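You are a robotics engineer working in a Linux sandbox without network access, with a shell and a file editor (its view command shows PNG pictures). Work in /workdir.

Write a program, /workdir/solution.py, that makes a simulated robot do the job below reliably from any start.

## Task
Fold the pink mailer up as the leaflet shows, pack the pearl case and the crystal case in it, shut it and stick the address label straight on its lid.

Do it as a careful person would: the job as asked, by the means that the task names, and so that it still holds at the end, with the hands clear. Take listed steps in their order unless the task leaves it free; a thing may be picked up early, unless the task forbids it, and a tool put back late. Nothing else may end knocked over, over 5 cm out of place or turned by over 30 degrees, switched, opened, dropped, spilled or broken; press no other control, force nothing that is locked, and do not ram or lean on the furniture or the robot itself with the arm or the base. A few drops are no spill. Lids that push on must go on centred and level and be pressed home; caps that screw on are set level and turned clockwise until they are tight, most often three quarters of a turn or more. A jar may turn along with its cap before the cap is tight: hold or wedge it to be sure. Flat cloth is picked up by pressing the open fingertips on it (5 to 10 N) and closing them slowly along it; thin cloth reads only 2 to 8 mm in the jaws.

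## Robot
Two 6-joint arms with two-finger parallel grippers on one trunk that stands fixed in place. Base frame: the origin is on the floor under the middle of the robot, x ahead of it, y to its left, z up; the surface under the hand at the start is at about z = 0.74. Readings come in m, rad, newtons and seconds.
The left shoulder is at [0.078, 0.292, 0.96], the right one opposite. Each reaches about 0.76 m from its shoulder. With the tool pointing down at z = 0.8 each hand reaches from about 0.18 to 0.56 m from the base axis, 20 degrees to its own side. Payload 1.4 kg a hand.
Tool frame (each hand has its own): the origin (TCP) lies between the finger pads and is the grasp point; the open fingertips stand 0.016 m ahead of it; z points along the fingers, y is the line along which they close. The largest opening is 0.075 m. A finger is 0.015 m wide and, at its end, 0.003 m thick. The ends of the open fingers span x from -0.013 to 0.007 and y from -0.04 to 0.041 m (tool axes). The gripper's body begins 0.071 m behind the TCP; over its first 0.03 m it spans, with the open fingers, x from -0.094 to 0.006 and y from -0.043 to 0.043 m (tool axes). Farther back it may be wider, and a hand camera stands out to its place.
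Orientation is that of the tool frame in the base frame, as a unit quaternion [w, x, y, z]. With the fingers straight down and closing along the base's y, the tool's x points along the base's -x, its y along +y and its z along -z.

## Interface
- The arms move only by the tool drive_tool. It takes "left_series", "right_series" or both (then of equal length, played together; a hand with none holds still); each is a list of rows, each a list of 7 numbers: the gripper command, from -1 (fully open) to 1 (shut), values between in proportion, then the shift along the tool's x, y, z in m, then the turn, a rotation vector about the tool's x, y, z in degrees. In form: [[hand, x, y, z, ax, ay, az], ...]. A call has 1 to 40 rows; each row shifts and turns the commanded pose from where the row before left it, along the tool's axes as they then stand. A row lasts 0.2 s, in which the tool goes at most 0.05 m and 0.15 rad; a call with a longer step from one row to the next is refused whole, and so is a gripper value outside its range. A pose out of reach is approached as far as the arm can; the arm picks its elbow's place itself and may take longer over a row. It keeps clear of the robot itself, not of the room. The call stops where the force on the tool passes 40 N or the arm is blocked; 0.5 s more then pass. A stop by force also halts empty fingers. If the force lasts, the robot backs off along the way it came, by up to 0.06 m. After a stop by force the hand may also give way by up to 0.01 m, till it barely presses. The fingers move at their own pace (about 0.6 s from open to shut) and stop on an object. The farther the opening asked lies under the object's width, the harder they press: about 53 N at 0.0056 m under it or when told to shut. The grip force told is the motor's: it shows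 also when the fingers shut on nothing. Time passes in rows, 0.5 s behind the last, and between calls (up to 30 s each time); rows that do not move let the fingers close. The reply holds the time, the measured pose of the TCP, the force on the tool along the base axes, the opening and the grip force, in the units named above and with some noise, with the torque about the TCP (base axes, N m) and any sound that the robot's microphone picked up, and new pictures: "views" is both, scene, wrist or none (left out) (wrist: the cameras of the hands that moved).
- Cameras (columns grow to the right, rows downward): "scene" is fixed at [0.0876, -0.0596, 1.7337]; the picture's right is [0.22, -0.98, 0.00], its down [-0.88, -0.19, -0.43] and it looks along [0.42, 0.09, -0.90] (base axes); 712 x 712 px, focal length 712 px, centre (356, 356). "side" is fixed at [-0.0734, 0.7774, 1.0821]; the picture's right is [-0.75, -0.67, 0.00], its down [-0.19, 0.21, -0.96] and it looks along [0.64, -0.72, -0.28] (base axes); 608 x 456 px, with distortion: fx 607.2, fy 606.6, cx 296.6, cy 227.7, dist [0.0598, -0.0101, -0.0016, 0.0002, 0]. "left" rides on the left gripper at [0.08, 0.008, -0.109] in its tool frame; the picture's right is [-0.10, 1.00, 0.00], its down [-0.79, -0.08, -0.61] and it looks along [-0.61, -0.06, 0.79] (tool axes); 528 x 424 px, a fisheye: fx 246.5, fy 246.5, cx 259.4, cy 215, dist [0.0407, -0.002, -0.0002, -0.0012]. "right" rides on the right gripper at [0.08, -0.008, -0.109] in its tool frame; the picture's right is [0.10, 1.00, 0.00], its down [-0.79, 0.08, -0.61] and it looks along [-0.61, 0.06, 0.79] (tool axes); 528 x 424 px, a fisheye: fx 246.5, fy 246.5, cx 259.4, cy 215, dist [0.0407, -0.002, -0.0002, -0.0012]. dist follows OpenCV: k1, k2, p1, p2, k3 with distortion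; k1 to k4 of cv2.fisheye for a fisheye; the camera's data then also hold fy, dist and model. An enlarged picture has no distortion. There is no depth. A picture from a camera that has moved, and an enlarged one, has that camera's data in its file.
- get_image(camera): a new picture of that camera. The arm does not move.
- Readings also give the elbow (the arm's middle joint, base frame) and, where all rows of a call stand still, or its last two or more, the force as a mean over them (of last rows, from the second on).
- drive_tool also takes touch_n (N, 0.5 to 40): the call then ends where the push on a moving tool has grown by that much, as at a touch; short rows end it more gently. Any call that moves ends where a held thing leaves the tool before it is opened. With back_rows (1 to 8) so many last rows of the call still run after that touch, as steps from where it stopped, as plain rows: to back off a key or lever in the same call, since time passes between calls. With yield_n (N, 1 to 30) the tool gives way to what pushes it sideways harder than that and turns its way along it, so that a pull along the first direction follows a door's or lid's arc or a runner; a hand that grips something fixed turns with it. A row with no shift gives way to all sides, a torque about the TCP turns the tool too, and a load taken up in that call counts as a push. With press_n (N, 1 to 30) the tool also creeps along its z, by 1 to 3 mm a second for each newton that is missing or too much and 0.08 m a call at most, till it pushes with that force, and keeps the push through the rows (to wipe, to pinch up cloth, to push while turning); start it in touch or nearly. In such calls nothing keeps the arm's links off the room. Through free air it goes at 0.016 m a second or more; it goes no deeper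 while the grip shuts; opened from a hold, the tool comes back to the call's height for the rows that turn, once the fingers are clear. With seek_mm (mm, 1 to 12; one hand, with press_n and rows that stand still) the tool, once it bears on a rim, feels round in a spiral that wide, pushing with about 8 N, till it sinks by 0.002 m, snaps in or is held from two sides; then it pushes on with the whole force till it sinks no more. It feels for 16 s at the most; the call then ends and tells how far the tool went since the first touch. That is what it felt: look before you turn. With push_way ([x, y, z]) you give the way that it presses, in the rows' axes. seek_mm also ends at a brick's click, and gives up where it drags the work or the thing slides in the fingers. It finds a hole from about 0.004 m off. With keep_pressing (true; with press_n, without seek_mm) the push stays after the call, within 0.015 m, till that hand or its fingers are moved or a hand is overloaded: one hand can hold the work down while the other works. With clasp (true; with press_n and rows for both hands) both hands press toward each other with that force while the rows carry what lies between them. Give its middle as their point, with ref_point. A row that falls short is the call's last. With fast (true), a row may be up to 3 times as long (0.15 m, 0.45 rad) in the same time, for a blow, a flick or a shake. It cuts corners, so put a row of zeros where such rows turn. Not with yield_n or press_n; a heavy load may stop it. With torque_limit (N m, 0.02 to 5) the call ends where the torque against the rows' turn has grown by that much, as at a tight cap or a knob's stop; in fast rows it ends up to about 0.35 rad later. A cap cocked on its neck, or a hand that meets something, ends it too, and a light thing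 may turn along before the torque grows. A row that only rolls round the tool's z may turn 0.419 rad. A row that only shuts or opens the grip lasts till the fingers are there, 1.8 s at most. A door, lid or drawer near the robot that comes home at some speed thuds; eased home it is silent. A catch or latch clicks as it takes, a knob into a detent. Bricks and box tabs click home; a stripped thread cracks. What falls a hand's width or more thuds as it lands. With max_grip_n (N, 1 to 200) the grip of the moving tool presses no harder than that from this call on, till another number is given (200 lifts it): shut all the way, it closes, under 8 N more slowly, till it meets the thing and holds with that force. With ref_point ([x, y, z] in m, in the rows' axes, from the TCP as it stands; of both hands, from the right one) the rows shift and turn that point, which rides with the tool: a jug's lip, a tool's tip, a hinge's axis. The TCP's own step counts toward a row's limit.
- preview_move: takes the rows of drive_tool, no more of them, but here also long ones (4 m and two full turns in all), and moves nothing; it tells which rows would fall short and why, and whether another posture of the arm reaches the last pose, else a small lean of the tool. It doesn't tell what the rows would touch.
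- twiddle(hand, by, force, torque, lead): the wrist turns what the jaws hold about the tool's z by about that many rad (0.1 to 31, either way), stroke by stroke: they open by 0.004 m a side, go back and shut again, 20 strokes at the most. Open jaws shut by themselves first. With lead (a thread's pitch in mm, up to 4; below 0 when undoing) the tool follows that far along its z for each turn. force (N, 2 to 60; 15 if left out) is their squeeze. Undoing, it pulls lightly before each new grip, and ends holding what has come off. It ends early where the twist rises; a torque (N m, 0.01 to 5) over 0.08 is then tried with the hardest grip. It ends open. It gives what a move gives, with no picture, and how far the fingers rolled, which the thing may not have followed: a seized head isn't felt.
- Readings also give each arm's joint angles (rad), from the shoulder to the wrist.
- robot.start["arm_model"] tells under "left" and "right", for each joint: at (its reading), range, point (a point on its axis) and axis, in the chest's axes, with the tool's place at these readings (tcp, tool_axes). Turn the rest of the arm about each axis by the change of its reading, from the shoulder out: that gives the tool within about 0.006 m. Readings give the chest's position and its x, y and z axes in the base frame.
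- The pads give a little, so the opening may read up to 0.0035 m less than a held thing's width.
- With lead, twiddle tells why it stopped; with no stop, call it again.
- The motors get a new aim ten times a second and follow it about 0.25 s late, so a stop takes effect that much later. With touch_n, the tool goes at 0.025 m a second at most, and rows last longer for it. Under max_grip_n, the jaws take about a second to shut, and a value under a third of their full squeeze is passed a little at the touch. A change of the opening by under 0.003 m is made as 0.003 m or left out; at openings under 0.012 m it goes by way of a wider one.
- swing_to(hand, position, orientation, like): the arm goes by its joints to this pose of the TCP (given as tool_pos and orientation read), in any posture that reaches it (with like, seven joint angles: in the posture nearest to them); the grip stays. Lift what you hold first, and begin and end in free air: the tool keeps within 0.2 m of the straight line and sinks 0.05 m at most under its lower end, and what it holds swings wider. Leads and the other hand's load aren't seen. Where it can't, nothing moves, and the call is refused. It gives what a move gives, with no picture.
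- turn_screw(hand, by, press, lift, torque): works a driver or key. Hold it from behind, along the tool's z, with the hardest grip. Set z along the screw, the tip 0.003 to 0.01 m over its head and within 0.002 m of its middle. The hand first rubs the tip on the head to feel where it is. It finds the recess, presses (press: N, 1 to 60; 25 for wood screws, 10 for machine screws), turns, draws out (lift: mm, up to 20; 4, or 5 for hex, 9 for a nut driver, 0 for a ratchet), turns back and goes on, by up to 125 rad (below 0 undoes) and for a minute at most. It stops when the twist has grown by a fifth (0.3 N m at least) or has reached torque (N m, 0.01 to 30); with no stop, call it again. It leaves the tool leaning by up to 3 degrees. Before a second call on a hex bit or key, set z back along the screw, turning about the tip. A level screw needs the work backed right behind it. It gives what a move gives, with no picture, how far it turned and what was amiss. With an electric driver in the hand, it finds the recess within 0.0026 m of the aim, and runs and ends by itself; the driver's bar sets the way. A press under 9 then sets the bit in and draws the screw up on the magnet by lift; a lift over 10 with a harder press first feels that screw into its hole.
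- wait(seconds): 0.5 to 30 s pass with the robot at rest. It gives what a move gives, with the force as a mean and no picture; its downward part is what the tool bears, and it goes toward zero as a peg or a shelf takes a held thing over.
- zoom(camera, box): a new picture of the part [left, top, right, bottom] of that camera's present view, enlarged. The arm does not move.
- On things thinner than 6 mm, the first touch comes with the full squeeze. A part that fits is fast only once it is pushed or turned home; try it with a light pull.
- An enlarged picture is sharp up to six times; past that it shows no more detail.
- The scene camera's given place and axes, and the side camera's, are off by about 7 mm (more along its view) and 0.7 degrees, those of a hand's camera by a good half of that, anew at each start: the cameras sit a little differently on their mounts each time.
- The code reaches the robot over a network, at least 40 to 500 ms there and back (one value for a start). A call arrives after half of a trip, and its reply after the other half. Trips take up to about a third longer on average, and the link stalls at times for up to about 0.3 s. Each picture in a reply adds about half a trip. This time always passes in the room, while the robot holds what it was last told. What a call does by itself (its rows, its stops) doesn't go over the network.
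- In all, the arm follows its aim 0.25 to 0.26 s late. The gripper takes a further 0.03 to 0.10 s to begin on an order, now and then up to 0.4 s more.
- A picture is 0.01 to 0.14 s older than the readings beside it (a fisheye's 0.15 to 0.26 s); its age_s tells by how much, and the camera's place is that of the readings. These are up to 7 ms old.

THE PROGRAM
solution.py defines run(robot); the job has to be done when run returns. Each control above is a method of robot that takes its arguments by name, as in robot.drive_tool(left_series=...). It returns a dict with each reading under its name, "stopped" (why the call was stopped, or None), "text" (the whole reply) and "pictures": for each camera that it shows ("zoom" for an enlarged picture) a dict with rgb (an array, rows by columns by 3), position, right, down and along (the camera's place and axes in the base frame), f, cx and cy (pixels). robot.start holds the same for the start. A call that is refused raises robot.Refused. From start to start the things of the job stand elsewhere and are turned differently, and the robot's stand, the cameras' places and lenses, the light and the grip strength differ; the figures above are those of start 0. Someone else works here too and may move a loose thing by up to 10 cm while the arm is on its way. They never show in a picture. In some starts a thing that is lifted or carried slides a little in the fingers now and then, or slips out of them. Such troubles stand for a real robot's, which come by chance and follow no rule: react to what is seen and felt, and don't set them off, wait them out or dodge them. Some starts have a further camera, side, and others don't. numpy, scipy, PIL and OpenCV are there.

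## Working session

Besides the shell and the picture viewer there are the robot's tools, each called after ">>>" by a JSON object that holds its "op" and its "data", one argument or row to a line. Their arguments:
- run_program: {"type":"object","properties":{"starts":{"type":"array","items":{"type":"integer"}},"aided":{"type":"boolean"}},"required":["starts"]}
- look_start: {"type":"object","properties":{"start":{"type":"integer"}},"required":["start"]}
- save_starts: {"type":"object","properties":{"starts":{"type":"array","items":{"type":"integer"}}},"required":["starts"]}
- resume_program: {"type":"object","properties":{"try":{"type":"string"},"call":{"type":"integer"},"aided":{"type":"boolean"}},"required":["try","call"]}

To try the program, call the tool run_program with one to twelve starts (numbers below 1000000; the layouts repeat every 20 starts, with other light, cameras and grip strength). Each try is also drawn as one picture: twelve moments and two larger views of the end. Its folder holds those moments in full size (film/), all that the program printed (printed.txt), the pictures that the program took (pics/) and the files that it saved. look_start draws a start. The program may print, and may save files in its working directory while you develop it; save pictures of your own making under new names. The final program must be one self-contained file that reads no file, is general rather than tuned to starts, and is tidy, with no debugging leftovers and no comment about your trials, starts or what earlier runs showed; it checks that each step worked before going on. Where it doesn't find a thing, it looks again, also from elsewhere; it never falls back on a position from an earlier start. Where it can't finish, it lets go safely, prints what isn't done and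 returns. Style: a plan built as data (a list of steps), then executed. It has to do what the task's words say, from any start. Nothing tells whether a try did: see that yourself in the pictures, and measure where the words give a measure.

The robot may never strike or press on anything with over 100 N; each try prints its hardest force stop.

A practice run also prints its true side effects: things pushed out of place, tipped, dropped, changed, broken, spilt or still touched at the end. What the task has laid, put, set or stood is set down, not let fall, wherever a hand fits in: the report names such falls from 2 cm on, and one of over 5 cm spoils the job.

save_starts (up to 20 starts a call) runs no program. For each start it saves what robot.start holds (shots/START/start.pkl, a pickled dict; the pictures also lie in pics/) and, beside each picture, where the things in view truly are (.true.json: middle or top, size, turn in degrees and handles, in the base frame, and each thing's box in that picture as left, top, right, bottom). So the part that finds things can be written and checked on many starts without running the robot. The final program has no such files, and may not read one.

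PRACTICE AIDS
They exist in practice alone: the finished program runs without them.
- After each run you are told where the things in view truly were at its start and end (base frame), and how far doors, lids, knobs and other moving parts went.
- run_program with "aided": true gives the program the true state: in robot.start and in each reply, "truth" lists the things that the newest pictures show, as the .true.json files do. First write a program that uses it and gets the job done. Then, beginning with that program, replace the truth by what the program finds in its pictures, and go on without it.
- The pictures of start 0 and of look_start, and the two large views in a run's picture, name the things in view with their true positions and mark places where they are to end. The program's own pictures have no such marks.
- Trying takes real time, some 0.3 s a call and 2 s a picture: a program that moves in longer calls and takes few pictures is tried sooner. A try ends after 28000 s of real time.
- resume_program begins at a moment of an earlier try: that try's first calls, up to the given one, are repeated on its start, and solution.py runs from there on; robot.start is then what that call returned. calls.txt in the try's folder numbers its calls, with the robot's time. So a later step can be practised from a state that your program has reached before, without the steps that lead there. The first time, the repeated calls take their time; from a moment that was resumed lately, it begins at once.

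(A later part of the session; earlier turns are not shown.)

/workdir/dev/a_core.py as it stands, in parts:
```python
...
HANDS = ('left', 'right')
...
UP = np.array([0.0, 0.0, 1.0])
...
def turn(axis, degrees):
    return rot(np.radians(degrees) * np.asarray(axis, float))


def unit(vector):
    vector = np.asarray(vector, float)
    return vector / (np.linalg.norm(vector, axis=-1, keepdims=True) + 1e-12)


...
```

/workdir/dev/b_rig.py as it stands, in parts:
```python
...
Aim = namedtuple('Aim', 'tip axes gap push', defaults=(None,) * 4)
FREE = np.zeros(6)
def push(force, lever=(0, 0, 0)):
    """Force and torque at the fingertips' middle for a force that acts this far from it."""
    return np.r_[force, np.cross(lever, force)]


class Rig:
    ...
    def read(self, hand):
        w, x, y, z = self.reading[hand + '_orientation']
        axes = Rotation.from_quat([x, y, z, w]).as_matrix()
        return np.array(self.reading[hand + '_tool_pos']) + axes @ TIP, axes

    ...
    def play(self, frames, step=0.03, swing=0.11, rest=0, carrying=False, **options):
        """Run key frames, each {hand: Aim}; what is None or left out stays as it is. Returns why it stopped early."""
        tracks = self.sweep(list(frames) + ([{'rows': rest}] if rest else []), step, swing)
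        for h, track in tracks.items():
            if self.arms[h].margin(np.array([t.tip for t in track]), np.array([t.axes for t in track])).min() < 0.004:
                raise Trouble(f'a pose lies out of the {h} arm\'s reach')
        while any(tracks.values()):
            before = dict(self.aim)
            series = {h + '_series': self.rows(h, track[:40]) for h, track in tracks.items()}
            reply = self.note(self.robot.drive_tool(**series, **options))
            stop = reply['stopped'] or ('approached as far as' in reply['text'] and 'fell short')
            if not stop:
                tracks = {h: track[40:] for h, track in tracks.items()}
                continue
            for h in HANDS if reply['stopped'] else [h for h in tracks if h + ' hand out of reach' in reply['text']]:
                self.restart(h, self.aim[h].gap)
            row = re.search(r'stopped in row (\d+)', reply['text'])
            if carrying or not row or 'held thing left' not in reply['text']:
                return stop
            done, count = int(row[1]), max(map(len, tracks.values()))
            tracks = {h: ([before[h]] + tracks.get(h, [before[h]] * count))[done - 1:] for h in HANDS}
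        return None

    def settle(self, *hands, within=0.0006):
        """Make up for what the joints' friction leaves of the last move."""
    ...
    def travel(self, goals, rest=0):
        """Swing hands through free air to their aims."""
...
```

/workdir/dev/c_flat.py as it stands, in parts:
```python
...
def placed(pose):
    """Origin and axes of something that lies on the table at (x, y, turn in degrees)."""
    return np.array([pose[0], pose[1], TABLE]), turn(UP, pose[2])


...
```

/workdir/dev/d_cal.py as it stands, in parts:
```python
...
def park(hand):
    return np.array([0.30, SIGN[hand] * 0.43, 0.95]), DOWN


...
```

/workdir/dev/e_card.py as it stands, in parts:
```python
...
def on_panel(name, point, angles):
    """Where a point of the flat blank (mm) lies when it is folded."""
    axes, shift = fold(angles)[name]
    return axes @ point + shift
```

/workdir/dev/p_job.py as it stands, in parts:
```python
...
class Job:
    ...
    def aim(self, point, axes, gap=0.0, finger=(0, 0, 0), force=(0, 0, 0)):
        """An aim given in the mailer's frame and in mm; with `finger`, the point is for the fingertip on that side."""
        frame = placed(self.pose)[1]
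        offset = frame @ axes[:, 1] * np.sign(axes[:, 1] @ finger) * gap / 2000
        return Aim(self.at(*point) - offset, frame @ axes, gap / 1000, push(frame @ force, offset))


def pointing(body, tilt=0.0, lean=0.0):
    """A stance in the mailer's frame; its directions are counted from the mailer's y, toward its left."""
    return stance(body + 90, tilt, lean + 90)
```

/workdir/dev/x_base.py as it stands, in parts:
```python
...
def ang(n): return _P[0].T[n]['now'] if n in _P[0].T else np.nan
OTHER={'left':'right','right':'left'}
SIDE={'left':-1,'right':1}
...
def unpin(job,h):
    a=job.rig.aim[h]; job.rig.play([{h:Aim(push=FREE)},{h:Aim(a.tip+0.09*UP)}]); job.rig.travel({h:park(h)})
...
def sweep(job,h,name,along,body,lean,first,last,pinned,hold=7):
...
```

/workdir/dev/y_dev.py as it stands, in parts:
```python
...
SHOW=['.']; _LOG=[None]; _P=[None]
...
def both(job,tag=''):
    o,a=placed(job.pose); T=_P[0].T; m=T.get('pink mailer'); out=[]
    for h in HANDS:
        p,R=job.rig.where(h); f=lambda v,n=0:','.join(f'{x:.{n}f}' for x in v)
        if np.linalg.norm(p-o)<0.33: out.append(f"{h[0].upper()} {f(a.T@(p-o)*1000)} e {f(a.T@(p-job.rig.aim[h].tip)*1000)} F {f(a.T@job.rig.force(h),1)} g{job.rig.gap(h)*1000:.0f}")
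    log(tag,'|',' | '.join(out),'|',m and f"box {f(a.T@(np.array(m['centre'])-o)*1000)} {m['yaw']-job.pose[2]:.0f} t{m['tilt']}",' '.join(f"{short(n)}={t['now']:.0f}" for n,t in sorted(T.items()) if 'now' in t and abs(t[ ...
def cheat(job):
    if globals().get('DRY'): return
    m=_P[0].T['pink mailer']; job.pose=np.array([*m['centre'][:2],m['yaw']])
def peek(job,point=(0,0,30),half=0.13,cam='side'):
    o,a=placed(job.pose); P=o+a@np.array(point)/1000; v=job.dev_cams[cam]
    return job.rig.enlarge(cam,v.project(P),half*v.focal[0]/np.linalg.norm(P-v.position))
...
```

```bash
cd /workdir/dev && cat >> x_base.py <<'E'

def hold_lid(job,h):
    rig=job.rig; s=SIDE[h]; R=pointing(s*90,38,-s*90); G=lambda gap,z:{h:job.aim(np.array([s*45,53.4,128])-z*R[:,2],R,gap)}
    rig.travel(G(36,105)); rig.play([G(36,0)],rest=1); rig.settle(h); rig.play([G(0,0)],rest=2,max_grip_n=30)
def off_lid(job,h):
    a=job.rig.aim[h]; job.rig.play([{h:Aim(gap=0.03,push=FREE),'rows':3},{h:Aim(a.tip-0.105*a.axes[:,2])}])
def wing(job,h,tight=23):
    rig=job.rig; s=SIDE[h]; R=pointing(s*90,38,-s*90); r=30
    def at(a,off=0,F=0,z=0):
        c,n=np.cos(np.radians(a)),np.sin(np.radians(a)); normal=np.array([-s*n,-c,0])
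        p=np.array([s*(82.4+r*c+6),53.4-r*n+4*np.clip(c*3,0,1),122+z])-normal*(1+off)
        gap=min(60,54.5-p[1]+np.interp(a,[90,135],[14,0])) if a>60 else 45
        return {h:job.aim(p,R,gap,-Y,F*normal)}
    hold_lid(job,OTHER[h]); both(job,'holding'); rig.travel(at(0,10,0,50)); rig.play([at(0,10)],rest=1)
    rig.play([at(a,0,np.interp(a,[0,110,135],[.3,1.5,0])) for a in range(0,136,9)],rest=1); both(job,'swept')
    rig.play([{h:job.aim((s*40,54.2,122),R,tight,Y),'rows':4}],rest=2); both(job,'pressed'); rig.robot.wait(seconds=7); peek(job,(0,30,100))
    rig.play([at(a,1)|{'rows':2} for a in(135,120,105,92,82)]+[at(78,6),at(78,6,0,45)],rest=1); both(job,'rest'); rig.travel({h:park(h)})
    off_lid(job,OTHER[h]); rig.travel({OTHER[h]:park(OTHER[h])}); both(job,'free'); cheat(job)
def on_tuck(lam,th,r,z=0.8,x=25): return on_panel('tuck',np.array([x,207.3+r,z]),{'back':89.4,'lid':lam,'tuck':th})
def pin_ridge(job,h,force=18):
    s=SIDE[h]; P=lambda z,F=0:{h:job.aim((s*(89.3+max(z-62,0)*0.7),0,z),turn(Y,s*35)@pointing(0),0,force=-F*UP)}
    job.rig.travel(P(100)); job.rig.play([P(62)],rest=1); job.rig.settle(h); job.rig.play([P(57.5)|{'rows':2},P(57.5,force)],rest=1)
def tuck(job):
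    rig=job.rig; h='right'; r=28; R=lambda g: turn(X,g)@pointing(90,20,-90)
    pin_ridge(job,'left'); both(job,'pinned')
    G=lambda th,gap,out=0:{h:job.aim(on_tuck(0,th,r+out),R(th),gap,force=-(0.087*np.radians(0.5*th+6*(th>0))/0.129)*Y)}
    rig.travel(G(0,36,50)); rig.play([G(0,36)],rest=1); rig.play([G(0,0)],rest=2,max_grip_n=30)
    rig.play([G(a,0) for a in range(0,66,5)],rest=1); both(job,'bent')
    def T(lam,th,g,gap,off=0,load=1):
        n=turn(X,lam+th)@-Y; chord=unit((np.array([0,52.4,54.8])-on_tuck(lam,th,r))*[0,1,1]); N=load*0.087*np.radians(0.5*th+6)/(r/1000)
        return {h:job.aim(on_tuck(lam,th,r,-off-np.interp(lam+th-g,[0,90,180],[0,0,2])),R(g),gap,Y,chord*N/(chord@n))}
    rig.play([T(0,65,65,0)]+[T(0,65,65,gap)|{'rows':1} for gap in(15,30,45)],rest=2); both(job,'opened')
    rig.play([T(0,th,g,45) for th,g in((70,55),(80,45),(90,35),(100,30),(110,28))],step=0.006,rest=1); both(job,'tip'); peek(job,(0,0,100))
    rig.play([T(l,110,28,45) for l in range(0,56,5)],step=0.008,rest=2); both(job,'before'); peek(job,(0,0,50))
    rig.play([T(l,110,28,45) for l in (60,65,71)],step=0.004,rest=2); both(job,'in'); peek(job,(0,0,50))
    a=T(71,100,28,45,0,0)[h]; rig.play([{h:a},{h:Aim(job.at(0,-15,4)-job.at(0,0,0)+a.tip)},{h:Aim(job.at(0,-25,60)-job.at(0,0,0)+a.tip)}],rest=2); both(job,'let go'); peek(job,(0,0,50))
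def shut(job):
    rig=job.rig; h='right'; R=pointing(90,20,-90); L=lambda lam,F=0,off=0:{h:job.aim(on_panel('lid',np.array([10,190,-off]),{'back':89.4,'lid':lam}),R,0,force=-F*UP)}
    rig.travel(L(40,0,15)); rig.play([L(a,1) for a in range(40,91,5)],step=0.008,rest=2); both(job,'down')
    for F in (3,6): rig.play([L(91,F)],rest=2); both(job,'press')
    rig.robot.wait(seconds=7); rig.play([L(91,0),L(91,0,60)],rest=2); both(job,'off'); unpin(job,'left'); rig.travel({h:park(h)}); both(job,'free'); cheat(job); peek(job)
E
cat > x11.py <<'E'
PLAN=[('cal',calibrate),('drag',drags,(0.322,0.0,-90)),('inner',inner),('ear',back_ear,'left'),('ear',back_ear,'right'),('drag',drags,(0.365,0.0,-90)),('front',front),('ear',front_ear,'right'),('ear',front_ear,'left'),('back',back),('side',side,'left'),('swap',swap),('side',side,'right'),('free',free),
 ('wing',wing,'right'),('wing',wing,'left'),('tuck',tuck),('shut',shut)]
SHOW[0]='^.lw|^l$|^t|^lt|^ft'
E
./bld -r 049 14 x_base.py x11.py && ./dry
```

```text
resume: try 049_start15 call 264
built 59438
dry ok
```

>>> {"op": "resume_program", "data": {
  "try": "049_start15",
  "call": 264,
  "aided": true
}}

```text
start 15: the program ran to its end; ended at 831 s after 54 calls; force stops 0; side effects: parcel lid is still touched; parcel flap is still touched; parcel left roll is still touched; picture: runs/050_start15/film.png
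truly, at the start (base frame, m): pink mailer middle [0.354, 0.019, 0.741], turned -81.0 degrees; pearl case middle [0.572, 0.284, 0.748], turned 77.0 degrees; pink mailer inside top [0.358, 0.019, 0.742], turned -81.0 degrees; crystal case middle [0.456, 0.288, 0.748], turned 117.0 degrees; address label middle [0.562, -0.215, 0.815], turned -54.0 degrees; pink mailer right front ear middle [0.294, -0.104, 0.741], turned to -0.0 degrees (shut 90.0, open 0.0); pink mailer right outer wall middle [0.372, -0.1, 0.741], turned to -0.0 degrees (shut 90.0, open 0.0); pink mailer right wall top middle [0.377, -0.129, 0.741], turned to 0.0 degrees (shut 90.0, open 0.0); pink mailer right inner wall middle [0.382, -0.158, 0.741], turned to 0.0 degrees (shut 90.0, open 0.0); pink mailer front wall middle [0.276, 0.006, 0.741], turned to 0.0 degrees (shut 90.0, open 0.0); pink mailer right back ear middle [0.448, -0.08, 0.741], turned to 0.0 degrees (shut 90.0, open 0.0); pink mailer back wall middle [0.433, 0.031, 0.741], turned to -0.0 degrees (shut 90.0, open 0.0); pink mailer left inner wall middle [0.327, 0.196, 0.741], turned to 0.0 degrees (shut 90.0, open 0.0); pink mailer left wall top middle [0.331, 0.166, 0.741], turned to 0.0 degrees (shut 90.0, open 0.0); pink mailer left outer wall middle [0.336, 0.137, 0.741], turned to -0.0 degrees (shut 90.0, open 0.0); pink mailer right lid wing middle [0.527, -0.058, 0.741], turned to 0.0 degrees (shut 90.0, open 0.0)
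truly, at the end (base frame, m): pink mailer middle [0.387, -0.006, 0.741], turned -88.0 degrees; pearl case middle [0.572, 0.284, 0.748], turned 77.0 degrees; pink mailer inside top [0.391, -0.006, 0.742], turned -88.0 degrees; crystal case middle [0.456, 0.288, 0.748], turned 117.0 degrees; address label middle [0.562, -0.215, 0.815], turned -54.0 degrees; pink mailer tuck flap middle [0.339, -0.008, 0.825], turned to -90.2 degrees (shut 90.0, open 0.0); pink mailer left wall top middle [0.384, 0.083, 0.796], turned to 88.4 degrees (shut 90.0, open 0.0); pink mailer left lid wing middle [0.384, 0.076, 0.778], turned to 89.4 degrees (shut 90.0, open 0.0); pink mailer left outer wall middle [0.384, 0.086, 0.769], turned to 89.5 degrees (shut 90.0, open 0.0); pink mailer left inner wall middle [0.384, 0.08, 0.769], turned to 90.9 degrees (shut 90.0, open 0.0); pink mailer front wall middle [0.335, -0.008, 0.768], turned to 89.6 degrees (shut 90.0, open 0.0); pink mailer left back ear middle [0.414, 0.084, 0.767], turned to 89.5 degrees (shut 90.0, open 0.0); pink mailer left front ear middle [0.354, 0.082, 0.767], turned to 89.4 degrees (shut 90.0, open 0.0); pink mailer lid middle [0.388, -0.006, 0.798], turned to 87.3 degrees (shut 90.0, open 0.0); pink mailer right lid wing middle [0.389, -0.088, 0.778], turned to 92.2 degrees (shut 90.0, open 0.0); pink mailer right wall top middle [0.39, -0.096, 0.796], turned to 88.8 degrees (shut 90.0, open 0.0)
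truly, parts that move: pink mailer right front ear turns from 90 (shut) to 0 (open) degrees: -0 at the start, -0 to 97.2 on the way, 89.5 at the end; pink mailer right outer wall turns from 90 (shut) to 0 (open) degrees: -0 at the start, -0 to 90.5 on the way, 89.5 at the end; pink mailer right wall top turns from 90 (shut) to 0 (open) degrees: 0 at the start, 0 to 90.9 on the way, 88.8 at the end; pink mailer right inner wall turns from 90 (shut) to 0 (open) degrees: 0 at the start, 0 to 137.2 on the way, 89.8 at the end; pink mailer front wall turns from 90 (shut) to 0 (open) degrees: 0 at the start, 0 to 89.6 on the way, 89.6 at the end; pink mailer right back ear turns from 90 (shut) to 0 (open) degrees: 0 at the start, 0 to 98.7 on the way, 89.5 at the end; pink mailer back wall turns from 90 (shut) to 0 (open) degrees: -0 at the start, -0 to 91.4 on the way, 87.6 at the end; pink mailer left inner wall turns from 90 (shut) to 0 (open) degrees: 0 at the start, 0 to 132 on the way, 90.9 at the end
```

```bash
cd /workdir/dev && W=260 ./lg | grep -v ' T end' | cut -c1-190; ./mont - 3 400 zoom
```

```text
/workdir/runs/050_start15
[264] === step 14 wing
[270] holding | L -46,54,129 e -1,0,1 F 0.4,-1.2,-0.8 g2 | box 0,1,1 0 t0 
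[273] swept | L -47,53,129 e -2,-1,1 F -1.5,-0.6,1.6 g2 | R 72,41,121 e 4,-2,-1 F 1.7,-1.3,0.1 g25 | box -2,2,1 0 t0 rlw=122
[274] pressed | L -47,53,129 e -2,-1,1 F -1.1,-0.1,0.0 g2 | R 43,43,120 e 3,-0,-2 F 1.1,-0.3,-0.5 g22 | box -2,2,1 0 t0 rlw=155
[277] rest | L -45,55,129 e 0,1,1 F -0.3,-0.6,-1.3 g2 | R 102,48,165 e 1,-0,-2 F -0.6,0.1,-1.6 g42 | box 2,4,2 0 t0 rlw=92
[280] free |  | box 2,3,1 0 t0 rlw=92
[280] === step 15 wing
[286] holding | R 46,54,128 e 1,0,-0 F -0.2,-0.6,0.5 g2 | box 0,2,1 0 t0 rlw=92
[289] swept | L -74,43,121 e -6,-0,-1 F -2.4,-1.3,0.3 g23 | R 47,54,128 e 2,0,-0 F 0.9,-1.2,1.1 g2 | box 3,4,1 0 t0 llw=117 rlw=92
[290] pressed | L -48,42,121 e -8,-0,-1 F -1.0,0.0,0.0 g23 | R 47,54,128 e 2,0,-0 F 0.7,0.5,0.3 g2 | box 3,4,1 0 t0 llw=150 rlw=92
[293] rest | L -102,47,166 e -1,-1,-1 F 0.8,-0.0,-1.0 g40 | R 47,54,128 e 2,0,0 F -0.3,-0.5,1.0 g2 | box 0,3,1 0 t0 llw=90 rlw=92
[296] free |  | box 1,3,1 0 t0 llw=90 rlw=92
[296] === step 16 tuck
[302] pinned | L -92,-3,51 e -3,-3,-7 F -2.6,0.2,23.4 g0 | box 0,0,1 0 t0 llw=90 rlw=92
[306] bent | L -92,-3,51 e -2,-3,-6 F -2.1,1.6,22.7 g0 | R 26,29,166 e 1,0,-1 F 1.4,-1.3,1.2 g2 | box 0,0,2 0 t1 llw=90 rlw=92 tf=65
[307] opened | L -91,-2,51 e -2,-2,-6 F -1.3,0.6,23.3 g0 | R 27,19,144 e 2,-1,-4 F 0.4,-0.2,0.5 g45 | box -0,-1,1 0 t0 llw=90 l=8 rlw=92 tf=48
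[308] tip | L -91,-2,51 e -2,-2,-6 F -1.8,1.7,23.8 g0 | R 27,10,136 e 2,3,-0 F -0.8,2.2,0.9 g45 | box -0,-1,1 0 t0 llw=90 l=12 rlw=92 tf=32
[310] before | L -91,-2,51 e -2,-2,-6 F -2.6,1.1,22.0 g0 | R 25,-47,84 e 0,12,8 F 1.0,-0.1,1.3 g45 | box -0,-1,1 0 t0 llw=90 l=60 rlw=92 tf=17
[312] in | L -91,-2,51 e -2,-2,-6 F -2.4,1.6,22.3 g0 | R 26,-53,58 e 1,10,8 F 1.6,-3.0,3.1 g45 | box -0,-1,1 0 t0 llw=90 l=81 rlw=92 tf=-9
[314] let go | L -91,-2,51 e -2,-2,-6 F -1.8,0.5,22.6 g0 | R 26,-93,112 e 1,1,1 F 0.1,0.8,-0.3 g45 | box -0,-1,1 0 t0 llw=90 l=58 rlw=92 tf=7
[315] === step 17 shut
[317]   !! ['stopped in row 12 (right hand): the held thing left the tool; the commanded pose is now the measured one']
[318] Traceback obot_link.py", line 53, in _answer < obot_link.py", line 67, in call < , line 727, in g < , line 306, in play < , line 758, in _rec < , line 932, in s Refused: row 1 steps fa
/workdir/runs/050_start15 6
```

View /workdir/view/m.png

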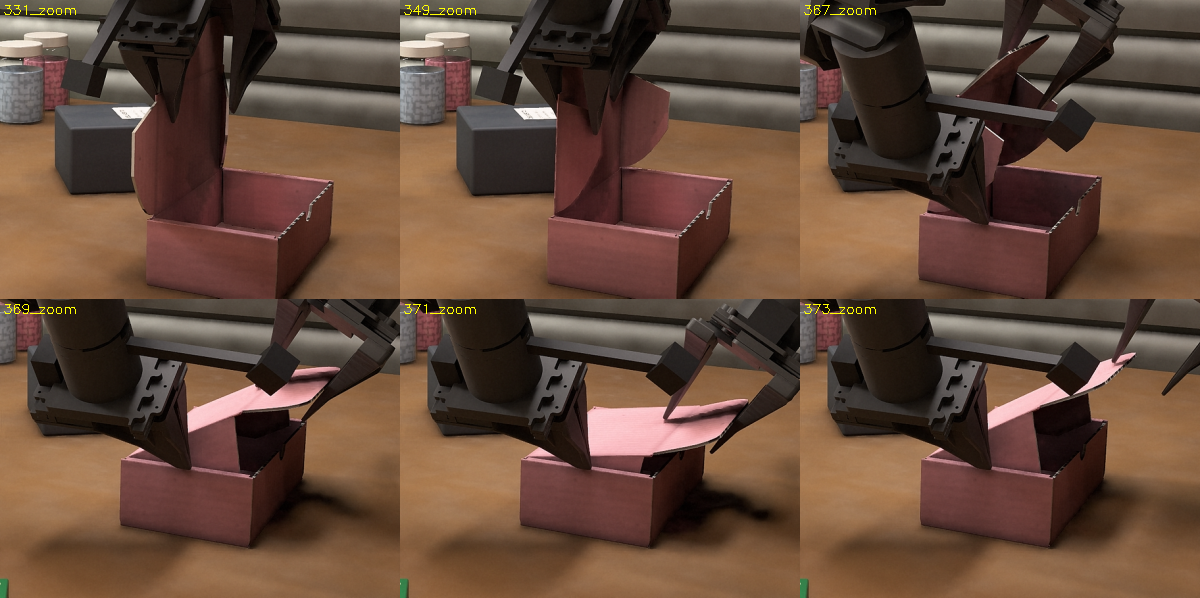

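```bash
cd /workdir/dev && python3 - <<'E'
s=open('b_rig.py').read()
old=s[s.index("            done, count = int(row[1])"):s.index("        return None\n\n    def settle")]
new='''            ahead = {h: [before[h]] + tracks.get(h, [before[h]] * 41) for h in HANDS}
            tracks = self.sweep([dict(zip(HANDS, pair)) for pair in zip(*ahead.values())][int(row[1]) - 1:], 0.04, 0.12)
'''
s=s.replace(old,new).replace("tracks.get(h, [before[h]] * 41)","tracks.get(h, [before[h]] * max(map(len, tracks.values())))")
open('b_rig.py','w').write(s)
s=open('x_base.py').read()
old=s[s.index("def tuck(job):"):s.index("def shut(job):")]
new='''def tuck(job):
    rig=job.rig; h='right'; r=33; R=lambda g: turn(X,g)@pointing(90,20,-90)
    pin_ridge(job,'left'); both(job,'pinned')
    G=lambda lam,th,gap,out=0:{h:job.aim(on_tuck(lam,th,r+out),R(lam+th),gap)}
    rig.travel(G(0,0,36,50)); rig.play([G(0,0,36)],rest=1); rig.settle(h); rig.play([G(0,0,0)],rest=2,max_grip_n=40)
    rig.play([G(-30*t,105*t,0) for t in np.linspace(0,1,18)],rest=1); both(job,'bent'); peek(job,(0,50,100))
    def T(lam,th,g,gap,off=0,load=1):
        n=turn(X,lam+th)@-Y; chord=unit((np.array([0,52.4,54.8])-on_tuck(lam,th,r))*[0,1,1]); N=load*0.087*np.radians(0.5*th+6)/(r/1000)
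        return {h:job.aim(on_tuck(lam,th,r,-off-np.interp(lam+th-g,[0,90,180],[0,0,2])),R(g),gap,Y,chord*N/(chord@n))}
    rig.play([T(-30,105,75,0,0,0.3),T(-30,105,75,0,0,0.6)]+[T(-30,105,75,gap)|{'rows':2} for gap in(6,10,14,18)],rest=2); both(job,'opened')
    rig.play([T(l,112,g,18) for l,g in((-30,70),(-25,60),(-20,50),(-10,38),(0,28))],step=0.006,rest=1); both(job,'tip'); peek(job,(0,0,100))
    rig.play([T(l,112,28,np.interp(l,[0,50],[18,45])) for l in range(0,56,5)],step=0.008,rest=2); both(job,'before'); peek(job,(0,0,50))
    rig.play([T(l,112,28,45) for l in (60,65,71)],step=0.004,rest=2); both(job,'in'); peek(job,(0,0,50))
    a=T(71,100,28,45,0,0)[h]; rig.play([{h:a},{h:Aim(job.at(0,-15,4)-job.at(0,0,0)+a.tip)},{h:Aim(job.at(0,-25,60)-job.at(0,0,0)+a.tip)}],rest=2); both(job,'let go'); peek(job,(0,0,50))
'''
s=s.replace(old,new)
s=s.replace("def shut(job):\n    rig=job.rig; h='right';","def shut(job):\n    if ang('tuck flap')<70: return\n    rig=job.rig; h='right';")
open('x_base.py','w').write(s)
E
./bld -r 050 16 x_base.py x11.py && ./dry
```

```text
resume: try 050_start15 call 296
built 59711
Traceback , line 302, in play < , line 758, in _rec < , line 346, in travel < , line 920, in tuck < , line 774, in run sol.Trouble: a pose lies out of the right arm's reach
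```

```bash
cd /workdir/dev && python3 - <<'E'
s=open('x_base.py').read()
s=s.replace("G=lambda lam,th,gap,out=0:{h:job.aim(on_tuck(lam,th,r+out),R(lam+th),gap)}","G=lambda lam,th,gap,out=0:{h:job.aim(on_tuck(lam,th,r,x=25+out),R(lam+th),gap)}").replace("rig.travel(G(0,0,36,50))","rig.travel(G(0,0,36,95))")
open('x_base.py','w').write(s)
E
./bld -r 050 16 x_base.py x11.py && ./dry
```

```text
resume: try 050_start15 call 296
built 59716
dry ok
```

>>> {"op": "resume_program", "data": {
  "try": "050_start15",
  "call": 296,
  "aided": true
}}

```text
start 15: the program ran to its end; ended at 829 s after 21 calls; force stops 0; side effects: parcel flap is still touched; parcel left side is still touched; parcel left roll is still touched; picture: runs/051_start15/film.png
truly, at the start (base frame, m): pink mailer middle [0.354, 0.019, 0.741], turned -81.0 degrees; pearl case middle [0.572, 0.284, 0.748], turned 77.0 degrees; pink mailer inside top [0.358, 0.019, 0.742], turned -81.0 degrees; crystal case middle [0.456, 0.288, 0.748], turned 117.0 degrees; address label middle [0.562, -0.215, 0.815], turned -54.0 degrees; pink mailer right front ear middle [0.294, -0.104, 0.741], turned to -0.0 degrees (shut 90.0, open 0.0); pink mailer right outer wall middle [0.372, -0.1, 0.741], turned to -0.0 degrees (shut 90.0, open 0.0); pink mailer right wall top middle [0.377, -0.129, 0.741], turned to 0.0 degrees (shut 90.0, open 0.0); pink mailer right inner wall middle [0.382, -0.158, 0.741], turned to 0.0 degrees (shut 90.0, open 0.0); pink mailer front wall middle [0.276, 0.006, 0.741], turned to 0.0 degrees (shut 90.0, open 0.0); pink mailer right back ear middle [0.448, -0.08, 0.741], turned to 0.0 degrees (shut 90.0, open 0.0); pink mailer back wall middle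 [0.433, 0.031, 0.741], turned to -0.0 degrees (shut 90.0, open 0.0); pink mailer left inner wall middle [0.327, 0.196, 0.741], turned to 0.0 degrees (shut 90.0, open 0.0); pink mailer left wall top middle [0.331, 0.166, 0.741], turned to 0.0 degrees (shut 90.0, open 0.0); pink mailer left outer wall middle [0.336, 0.137, 0.741], turned to -0.0 degrees (shut 90.0, open 0.0); pink mailer right lid wing middle [0.527, -0.058, 0.741], turned to 0.0 degrees (shut 90.0, open 0.0)
truly, at the end (base frame, m): pink mailer middle [0.384, -0.006, 0.741], turned -89.0 degrees; pearl case middle [0.572, 0.284, 0.748], turned 77.0 degrees; pink mailer inside top [0.388, -0.006, 0.742], turned -89.0 degrees; crystal case middle [0.456, 0.288, 0.748], turned 117.0 degrees; address label middle [0.562, -0.215, 0.815], turned -54.0 degrees; pink mailer left wall top middle [0.383, 0.083, 0.796], turned to 88.4 degrees (shut 90.0, open 0.0); pink mailer left lid wing middle [0.378, 0.076, 0.803], turned to 89.4 degrees (shut 90.0, open 0.0); pink mailer left outer wall middle [0.383, 0.086, 0.769], turned to 90.5 degrees (shut 90.0, open 0.0); pink mailer left inner wall middle [0.383, 0.08, 0.769], turned to 90.8 degrees (shut 90.0, open 0.0); pink mailer tuck flap middle [0.323, -0.007, 0.853], turned to 7.2 degrees (shut 90.0, open 0.0); pink mailer left front ear middle [0.353, 0.082, 0.767], turned to 91.0 degrees (shut 90.0, open 0.0); pink mailer lid middle [0.39, -0.006, 0.82], turned to 60.1 degrees (shut 90.0, open 0.0); pink mailer front wall middle [0.331, -0.007, 0.768], turned to 89.6 degrees (shut 90.0, open 0.0); pink mailer back wall middle [0.435, -0.005, 0.769], turned to 91.4 degrees (shut 90.0, open 0.0); pink mailer right lid wing middle [0.38, -0.088, 0.803],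 turned to 92.2 degrees (shut 90.0, open 0.0); pink mailer right front ear middle [0.355, -0.096, 0.767], turned to 89.4 degrees (shut 90.0, open 0.0)
truly, parts that move: pink mailer right front ear turns from 90 (shut) to 0 (open) degrees: -0 at the start, -0 to 89.4 on the way, 89.4 at the end; pink mailer right outer wall turns from 90 (shut) to 0 (open) degrees: -0 at the start, -0 to 89.5 on the way, 89.5 at the end; pink mailer right wall top turns from 90 (shut) to 0 (open) degrees: 0 at the start, 0 to 89.6 on the way, 89.3 at the end; pink mailer right inner wall turns from 90 (shut) to 0 (open) degrees: 0 at the start, 0 to 89.9 on the way, 89.9 at the end; pink mailer front wall turns from 90 (shut) to 0 (open) degrees: 0 at the start, 0 to 89.6 on the way, 89.6 at the end; pink mailer right back ear turns from 90 (shut) to 0 (open) degrees: 0 at the start, 0 to 89.5 on the way, 89.4 at the end; pink mailer back wall turns from 90 (shut) to 0 (open) degrees: -0 at the start, -0 to 91.4 on the way, 91.4 at the end; pink mailer left inner wall turns from 90 (shut) to 0 (open) degrees: 0 at the start, 0 to 90.8 on the way, 90.8 at the end
```

```bash
cd /workdir/dev && W=260 ./lg | grep -v ' T end' | sed 's/| L [^|]*//' | cut -c1-190; ./mont - 3 400 zoom
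```

```text
/workdir/runs/051_start15
[296] === step 16 tuck
[301] pinned | box 0,0,1 0 t0 llw=90 rlw=92
[307] bent | R 26,71,153 e 1,-2,2 F 2.3,-2.4,0.0 g2 | box -0,-1,2 0 t1 llw=90 l=-22 rlw=92 tf=104
[309] opened | R 25,69,145 e 0,-2,3 F 0.5,-0.7,5.6 g18 | box -0,-1,1 0 t0 llw=90 l=-10 rlw=92 tf=86
[310] tip | R 26,17,140 e 1,2,0 F -1.4,0.6,0.1 g18 | box -0,-1,1 0 t0 llw=90 l=14 rlw=92 tf=35
[312] before | R 26,-49,78 e 1,10,7 F 1.8,-2.1,3.7 g44 | box -0,-1,1 0 t0 llw=89 l=66 rlw=92 tf=10
[314] in | R 26,-55,52 e 1,8,7 F 1.8,-2.9,2.5 g43 | box -0,-1,1 0 t0 llw=89 l=85 rlw=92 tf=-17
[316] let go | R 26,-95,107 e 1,-1,1 F 0.4,-0.6,-0.6 g46 | box 1,-2,1 0 t0 llw=89 l=60 rlw=92 tf=7
[317] === step 17 shut
/workdir/runs/051_start15 5
```

View /workdir/view/m.png

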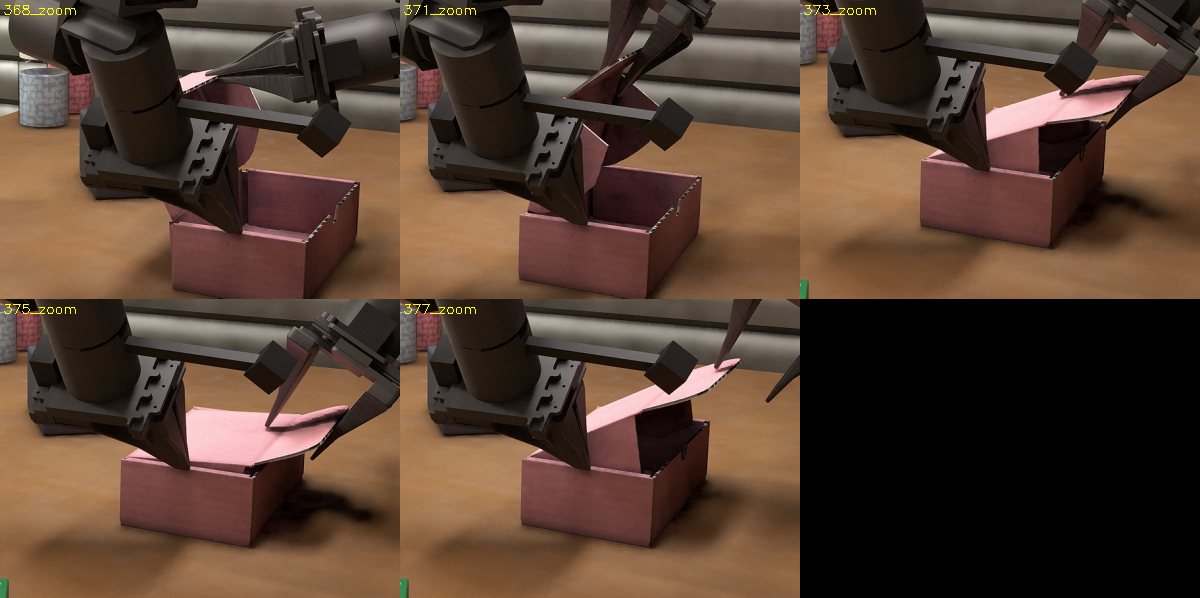

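```bash
cd /workdir/dev && python3 - <<'E'
s=open('x_base.py').read()
old=s[s.index("def tuck(job):"):]
new='''def tuck(job):
    rig=job.rig; h='right'; R=lambda g: turn(X,g)@pointing(90,20,-90)
    pin_ridge(job,'left'); both(job,'pinned')
    G=lambda lam,th,gap,r=9,out=0:{h:job.aim(on_tuck(lam,th,r,x=25+out),R(lam+th),gap)}
    rig.travel(G(0,0,36,20,95)); rig.play([G(0,0,36,20),G(0,0,36)],rest=1); rig.settle(h); rig.play([G(0,0,0)],rest=2,max_grip_n=40)
    rig.play([G(-30*t,106*t,0,9-4*t) for t in np.linspace(0,1,18)],rest=1); both(job,'bent'); rig.robot.wait(seconds=7); both(job,'held'); peek(job,(0,50,100))
    rig.play([G(-30+21*t,106-48*t,0,5) for t in np.linspace(0,1,6)]+[G(-9,58,24,5)|{'rows':3},G(-9,58,24,40,20),G(-9,58,24,45,100)],rest=1); both(job,'rest')
def shut(job):
    rig=job.rig; h='right'
    def S(lam,s,near,F=0,x=30):
        far=on_panel('lid',np.array([x,106.4+s,0]),{'back':90,'lid':lam}); near=np.array([x,*near]); d=far-near
        N=(0.092*np.radians(0.5*lam+10)*(lam>0)+0.015*F)/(s/1000)
        return {h:job.aim((far+near)/2+UP,turn(X,np.degrees(np.arctan2(d[2],d[1])))@pointing(90,10,-90),min(np.linalg.norm(d),75),force=F*Y+N*turn(X,lam)@-Y)}
    def O(lam,s,lean=0,F=0):
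        far=on_panel('lid',np.array([0,106.4+s,0]),{'back':90,'lid':lam})[1:]
        return S(lam,s,far-75*np.array([np.cos(np.radians(lean)),np.sin(np.radians(lean))]),F)
    def go(tag,*fr,step=0.006): rig.play(fr,step=step,rest=2); both(job,tag)
    a=O(-19,85)[h]; rig.travel({h:a._replace(tip=a.tip+job.at(110,0,35)-job.at(0,0,0))}); go('over',{h:a._replace(tip=a.tip+0.035*UP)},{h:a},step=0.03)
    go('lid',*[O(l,np.interp(l,[-15,50],[85,66])) for l in range(-15,51,5)],step=0.01); peek(job,(0,0,80))
    go('horn',S(50,60,(-66,88),0.8),S(50,52,(-61,80),1.3)); go('horn',S(50,43,(-49.5,71),1.5),S(52,43,(-42,68),1.6)); peek(job,(0,0,60))
    go('edge',S(57,45,(-41.5,70),1.9),S(61,45,(-41,72),2.3),step=0.004); peek(job,(0,0,60))
    go('in',S(66,45,(-42,66),2.4),S(72,45,(-43,61),2.5),step=0.004); peek(job,(0,0,60))
    go('open',S(73,50,(-54,63),0),S(74,58,(-70,64)),O(76,80,4),step=0.004)
    go('down',O(85,82,0),O(90,82,0),step=0.004); a=rig.aim[h]
    for F in (3,6): go('press',{h:a._replace(push=push(-F*UP,placed(job.pose)[1]@Y*0.0375))})
    peek(job,(0,0,40)); go('off',{h:a._replace(push=FREE)},{h:a._replace(tip=a.tip+0.07*UP,push=FREE)},step=0.01); peek(job,(0,0,40))
    unpin(job,'left'); rig.travel({h:park(h)}); both(job,'free'); cheat(job)
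'''
s=s.replace(old,new)
open('x_base.py','w').write(s)
E
./bld -r 050 16 x_base.py x11.py && ./dry
```

```text
resume: try 050_start15 call 296
built 60082
dry ok
```

>>> {"op": "resume_program", "data": {
  "try": "050_start15",
  "call": 296,
  "aided": true
}}

```text
start 15: the program ran to its end; ended at 864 s after 36 calls; force stops 0; side effects: none; picture: runs/052_start15/film.png
truly, at the start (base frame, m): pink mailer middle [0.354, 0.019, 0.741], turned -81.0 degrees; pearl case middle [0.572, 0.284, 0.748], turned 77.0 degrees; pink mailer inside top [0.358, 0.019, 0.742], turned -81.0 degrees; crystal case middle [0.456, 0.288, 0.748], turned 117.0 degrees; address label middle [0.562, -0.215, 0.815], turned -54.0 degrees; pink mailer right front ear middle [0.294, -0.104, 0.741], turned to -0.0 degrees (shut 90.0, open 0.0); pink mailer right outer wall middle [0.372, -0.1, 0.741], turned to -0.0 degrees (shut 90.0, open 0.0); pink mailer right wall top middle [0.377, -0.129, 0.741], turned to 0.0 degrees (shut 90.0, open 0.0); pink mailer right inner wall middle [0.382, -0.158, 0.741], turned to 0.0 degrees (shut 90.0, open 0.0); pink mailer front wall middle [0.276, 0.006, 0.741], turned to 0.0 degrees (shut 90.0, open 0.0); pink mailer right back ear middle [0.448, -0.08, 0.741], turned to 0.0 degrees (shut 90.0, open 0.0); pink mailer back wall middle [0.433, 0.031, 0.741], turned to -0.0 degrees (shut 90.0, open 0.0); pink mailer left inner wall middle [0.327, 0.196, 0.741], turned to 0.0 degrees (shut 90.0, open 0.0); pink mailer left wall top middle [0.331, 0.166, 0.741], turned to 0.0 degrees (shut 90.0, open 0.0); pink mailer left outer wall middle [0.336, 0.137, 0.741], turned to -0.0 degrees (shut 90.0, open 0.0);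 pink mailer right lid wing middle [0.527, -0.058, 0.741], turned to 0.0 degrees (shut 90.0, open 0.0)
truly, at the end (base frame, m): pink mailer middle [0.344, -0.039, 0.741], turned -74.0 degrees; pearl case middle [0.572, 0.284, 0.748], turned 77.0 degrees; pink mailer inside top [0.347, -0.038, 0.742], turned -74.0 degrees; crystal case middle [0.456, 0.288, 0.748], turned 117.0 degrees; address label middle [0.562, -0.215, 0.815], turned -54.0 degrees; pink mailer right lid wing middle [0.382, -0.113, 0.838], turned to 92.1 degrees (shut 90.0, open 0.0); pink mailer right wall top middle [0.369, -0.125, 0.796], turned to 89.1 degrees (shut 90.0, open 0.0); pink mailer right outer wall middle [0.37, -0.127, 0.769], turned to 89.5 degrees (shut 90.0, open 0.0); pink mailer right inner wall middle [0.368, -0.122, 0.769], turned to 90.1 degrees (shut 90.0, open 0.0); pink mailer right back ear middle [0.397, -0.116, 0.767], turned to 89.4 degrees (shut 90.0, open 0.0); pink mailer tuck flap middle [0.338, -0.041, 0.895], turned to 60.4 degrees (shut 90.0, open 0.0); pink mailer left lid wing middle [0.336, 0.045, 0.838], turned to 89.3 degrees (shut 90.0, open 0.0); pink mailer left wall top middle [0.318, 0.047, 0.796], turned to 88.2 degrees (shut 90.0, open 0.0); pink mailer front wall middle [0.293, -0.054, 0.768], turned to 89.7 degrees (shut 90.0, open 0.0); pink mailer lid middle [0.377, -0.029, 0.844], turned to 20.5 degrees (shut 90.0, open 0.0); pink mailer left outer wall middle [0.318, 0.05, 0.769], turned to 89.5 degrees (shut 90.0, open 0.0)
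truly, parts that move: pink mailer right front ear turns from 90 (shut) to 0 (open) degrees: -0 at the start, -0 to -0 on the way, -0 at the end; pink mailer right outer wall turns from 90 (shut) to 0 (open) degrees: -0 at the start, -0 to 89.5 on the way, 89.5 at the end; pink mailer right wall top turns from 90 (shut) to 0 (open) degrees: 0 at the start, 0 to 89.5 on the way, 89.1 at the end; pink mailer right inner wall turns from 90 (shut) to 0 (open) degrees: 0 at the start, 0 to 90.1 on the way, 90.1 at the end; pink mailer front wall turns from 90 (shut) to 0 (open) degrees: 0 at the start, 0 to 89.7 on the way, 89.7 at the end; pink mailer right back ear turns from 90 (shut) to 0 (open) degrees: 0 at the start, 0 to 89.5 on the way, 89.4 at the end; pink mailer back wall turns from 90 (shut) to 0 (open) degrees: -0 at the start, -0 to 91.4 on the way, 89.5 at the end; pink mailer left inner wall turns from 90 (shut) to 0 (open) degrees: 0 at the start, 0 to 91 on the way, 91 at the end
```

```bash
cd /workdir/dev && W=260 ./lg | grep -v ' T end' | sed 's/| L [^|]*//' | cut -c1-190; ./mont - 4 330 zoom
```

```text
/workdir/runs/052_start15
[296] === step 16 tuck
[301] pinned | box 0,0,1 0 t0 llw=90 rlw=92
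[305] bent | R 26,100,144 e 1,0,1 F 2.4,-2.6,2.5 g2 | box 0,0,2 1 t1 llw=90 l=-24 rlw=92 tf=106
[306] held | R 26,100,144 e 1,0,1 F 2.4,-2.6,2.5 g2 | box 0,0,2 1 t1 llw=90 l=-24 rlw=92 tf=106
[308] rest | R 126,36,184 e 1,0,-0 F -0.5,1.5,-0.8 g24 | box 0,0,1 1 t0 llw=90 l=-11 rlw=92 tf=62
[308] === step 17 shut
[310] over | R 30,43,136 e 0,-0,0 F 0.2,0.6,0.8 g75 | box 0,0,1 1 t0 llw=89 l=-11 rlw=92 tf=62
[311] lid | R 30,-30,99 e -0,6,1 F -0.7,1.1,3.5 g75 | box 0,0,1 1 t0 llw=89 l=41 rlw=92 tf=61
[313] horn | R 31,-17,87 e 1,7,2 F 0.7,-0.1,2.9 g72 | box 1,-0,1 1 t0 llw=89 l=39 rlw=92 tf=83
[314] horn | R 29,-3,78 e -1,9,2 F -0.3,0.9,3.7 g62 | box 1,-1,1 1 t0 llw=89 l=33 rlw=92 tf=104
[316]   !! ['stopped in row 4 (right hand): the held thing left the tool; the commanded pose is now the measured one']
[317] edge | R 29,5,80 e -1,19,4 F 1.9,2.6,3.9 g55 | box 2,-3,1 -1 t0 llw=89 l=19 rlw=92 tf=105
[319] in | R 29,5,73 e -1,22,7 F 1.6,2.4,6.7 g54 | box 2,-4,1 -1 t0 llw=89 l=24 rlw=92 tf=110
[321] open | R 30,-65,72 e 0,-2,-2 F -1.5,1.3,0.2 g75 | box -0,-66,1 -7 t0 llw=89 l=21 rlw=92 tf=65
[322] down | R 32,-52,65 e 2,15,8 F 2.7,1.1,16.0 g75 | box -0,-65,17 -8 t18 l=42 rlw=92 tf=64
[323] press | R 33,-50,63 e 3,17,6 F 2.6,1.8,15.1 g75 | box -0,-65,20 -8 t21 l=47 rlw=92 tf=64
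[324] press | R 33,-49,61 e 3,18,4 F 1.4,2.0,16.3 g75 | box -0,-64,21 -8 t22 l=50 rlw=92 tf=64
[326] off | R 31,-71,125 e 1,-4,-1 F -0.7,-0.1,-0.2 g75 | box 2,-74,1 -6 t0 llw=89 l=20 rlw=92 tf=60
[332] free |  | box 33,-43,1 15 t0 llw=89 l=20 rlw=92 tf=60
/workdir/runs/052_start15 7
```

View /workdir/view/m.png

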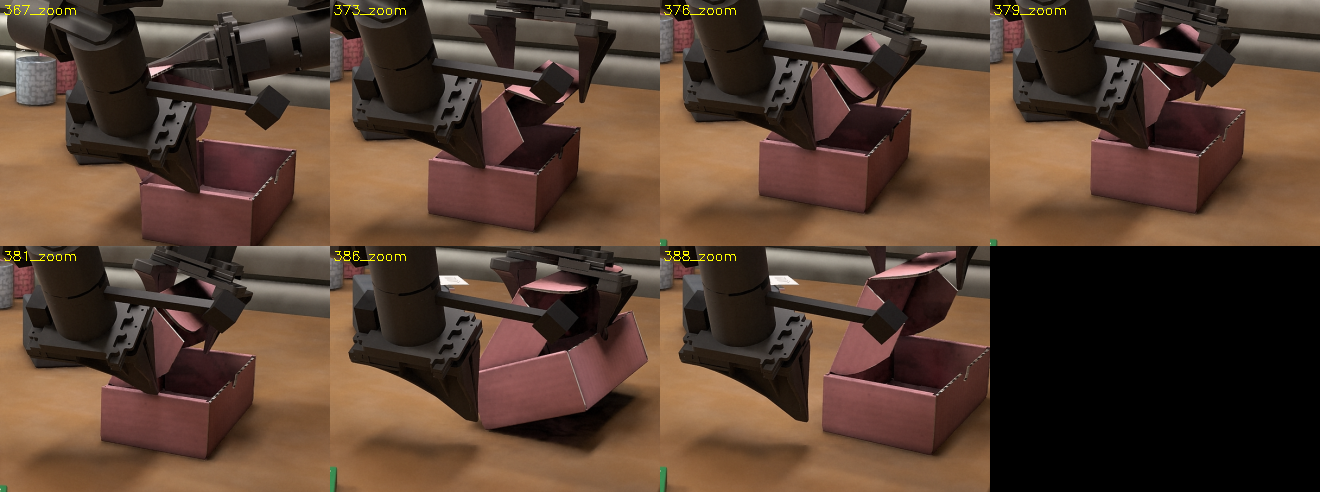

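```bash
cd /workdir/dev && python3 - <<'E'
s=open('x_base.py').read()
old=s[s.index("def shut(job):"):]
new='''def shut(job):
    rig=job.rig; h='right'; x=25; A=placed(job.pose)[1]
    def span(lam,s,near,F=0*UP):
        far=on_panel('lid',np.array([x,106.4+s,0]),{'back':91,'lid':lam}); d=far-near
        N=0.14*np.radians(0.5*lam+10)*(lam>0)/(s/1000)*turn(X,lam)@-Y
        a=job.aim((far+near)/2+UP,turn(X,np.degrees(np.arctan2(d[2],d[1])))@pointing(90,10,-90),min(np.linalg.norm(d),75))
        return {h:a._replace(push=push(A@N,A@d/2000)+push(A@F,-A@d/2000))}
    def S(lam,th,s,r): return span(lam,s,on_panel('tuck',np.array([x,207.3+r,0]),{'back':91,'lid':lam,'tuck':th}),0.087*np.radians(max(th-62,0))/(r/1000)*turn(X,lam+th)@-Y)
    def O(lam,s,lean,gap=75): return span(lam,s,on_panel('lid',np.array([x,106.4+s,0]),{'back':91,'lid':lam})-gap*(turn(X,lean)@Y))
    def go(tag,*fr,step=0.006): rig.play(fr,step=step,rest=2); both(job,tag)
    a=O(-19,85,0)[h]; rig.travel({h:a._replace(tip=a.tip+job.at(110,0,35)-job.at(0,0,0))}); go('over',{h:a._replace(tip=a.tip+0.035*UP)},{h:a},step=0.03)
    go('lid',*[O(l,np.interp(l,[-15,50],[80,72]),np.interp(l,[0,50],[0,-15])) for l in range(-15,51,5)],step=0.01); rig.settle(h,within=0.0015); both(job,'settled'); peek(job,(0,0,80))
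    go('land',O(50,72,-15,54)|{'rows':3},S(50,62,70,35))
    go('fold',*[S(50+2*t,62+50*t,70-3*t,35-2*t) for t in np.linspace(0.1,1,10)]); rig.settle(h,within=0.0015); both(job,'settled'); peek(job,(0,0,60))
    go('edge',S(60,112,67,31),step=0.004); peek(job,(0,0,60))
    go('in',S(65,112,67,30),S(70,112,67,28),step=0.004); peek(job,(0,0,60))
    go('open',O(71,68,22,46),O(72,70,14,56),O(75,76,6,72),step=0.004)
    go('down',O(85,80,0),O(90,80,0),step=0.004); a=rig.aim[h]
    for F in (3,6): go('press',{h:a._replace(push=push(-F*UP,A@Y*0.0375))})
    peek(job,(0,0,40)); go('off',{h:a._replace(push=FREE)},{h:a._replace(tip=a.tip+0.07*UP,push=FREE)},step=0.01); peek(job,(0,0,40))
    unpin(job,'left'); rig.travel({h:park(h)}); both(job,'free'); cheat(job)
'''
s=s.replace(old,new)
open('x_base.py','w').write(s)
E
./bld -r 052 17 x_base.py x11.py && ./dry
```

```text
resume: try 052_start15 call 308
built 60574
dry ok
```

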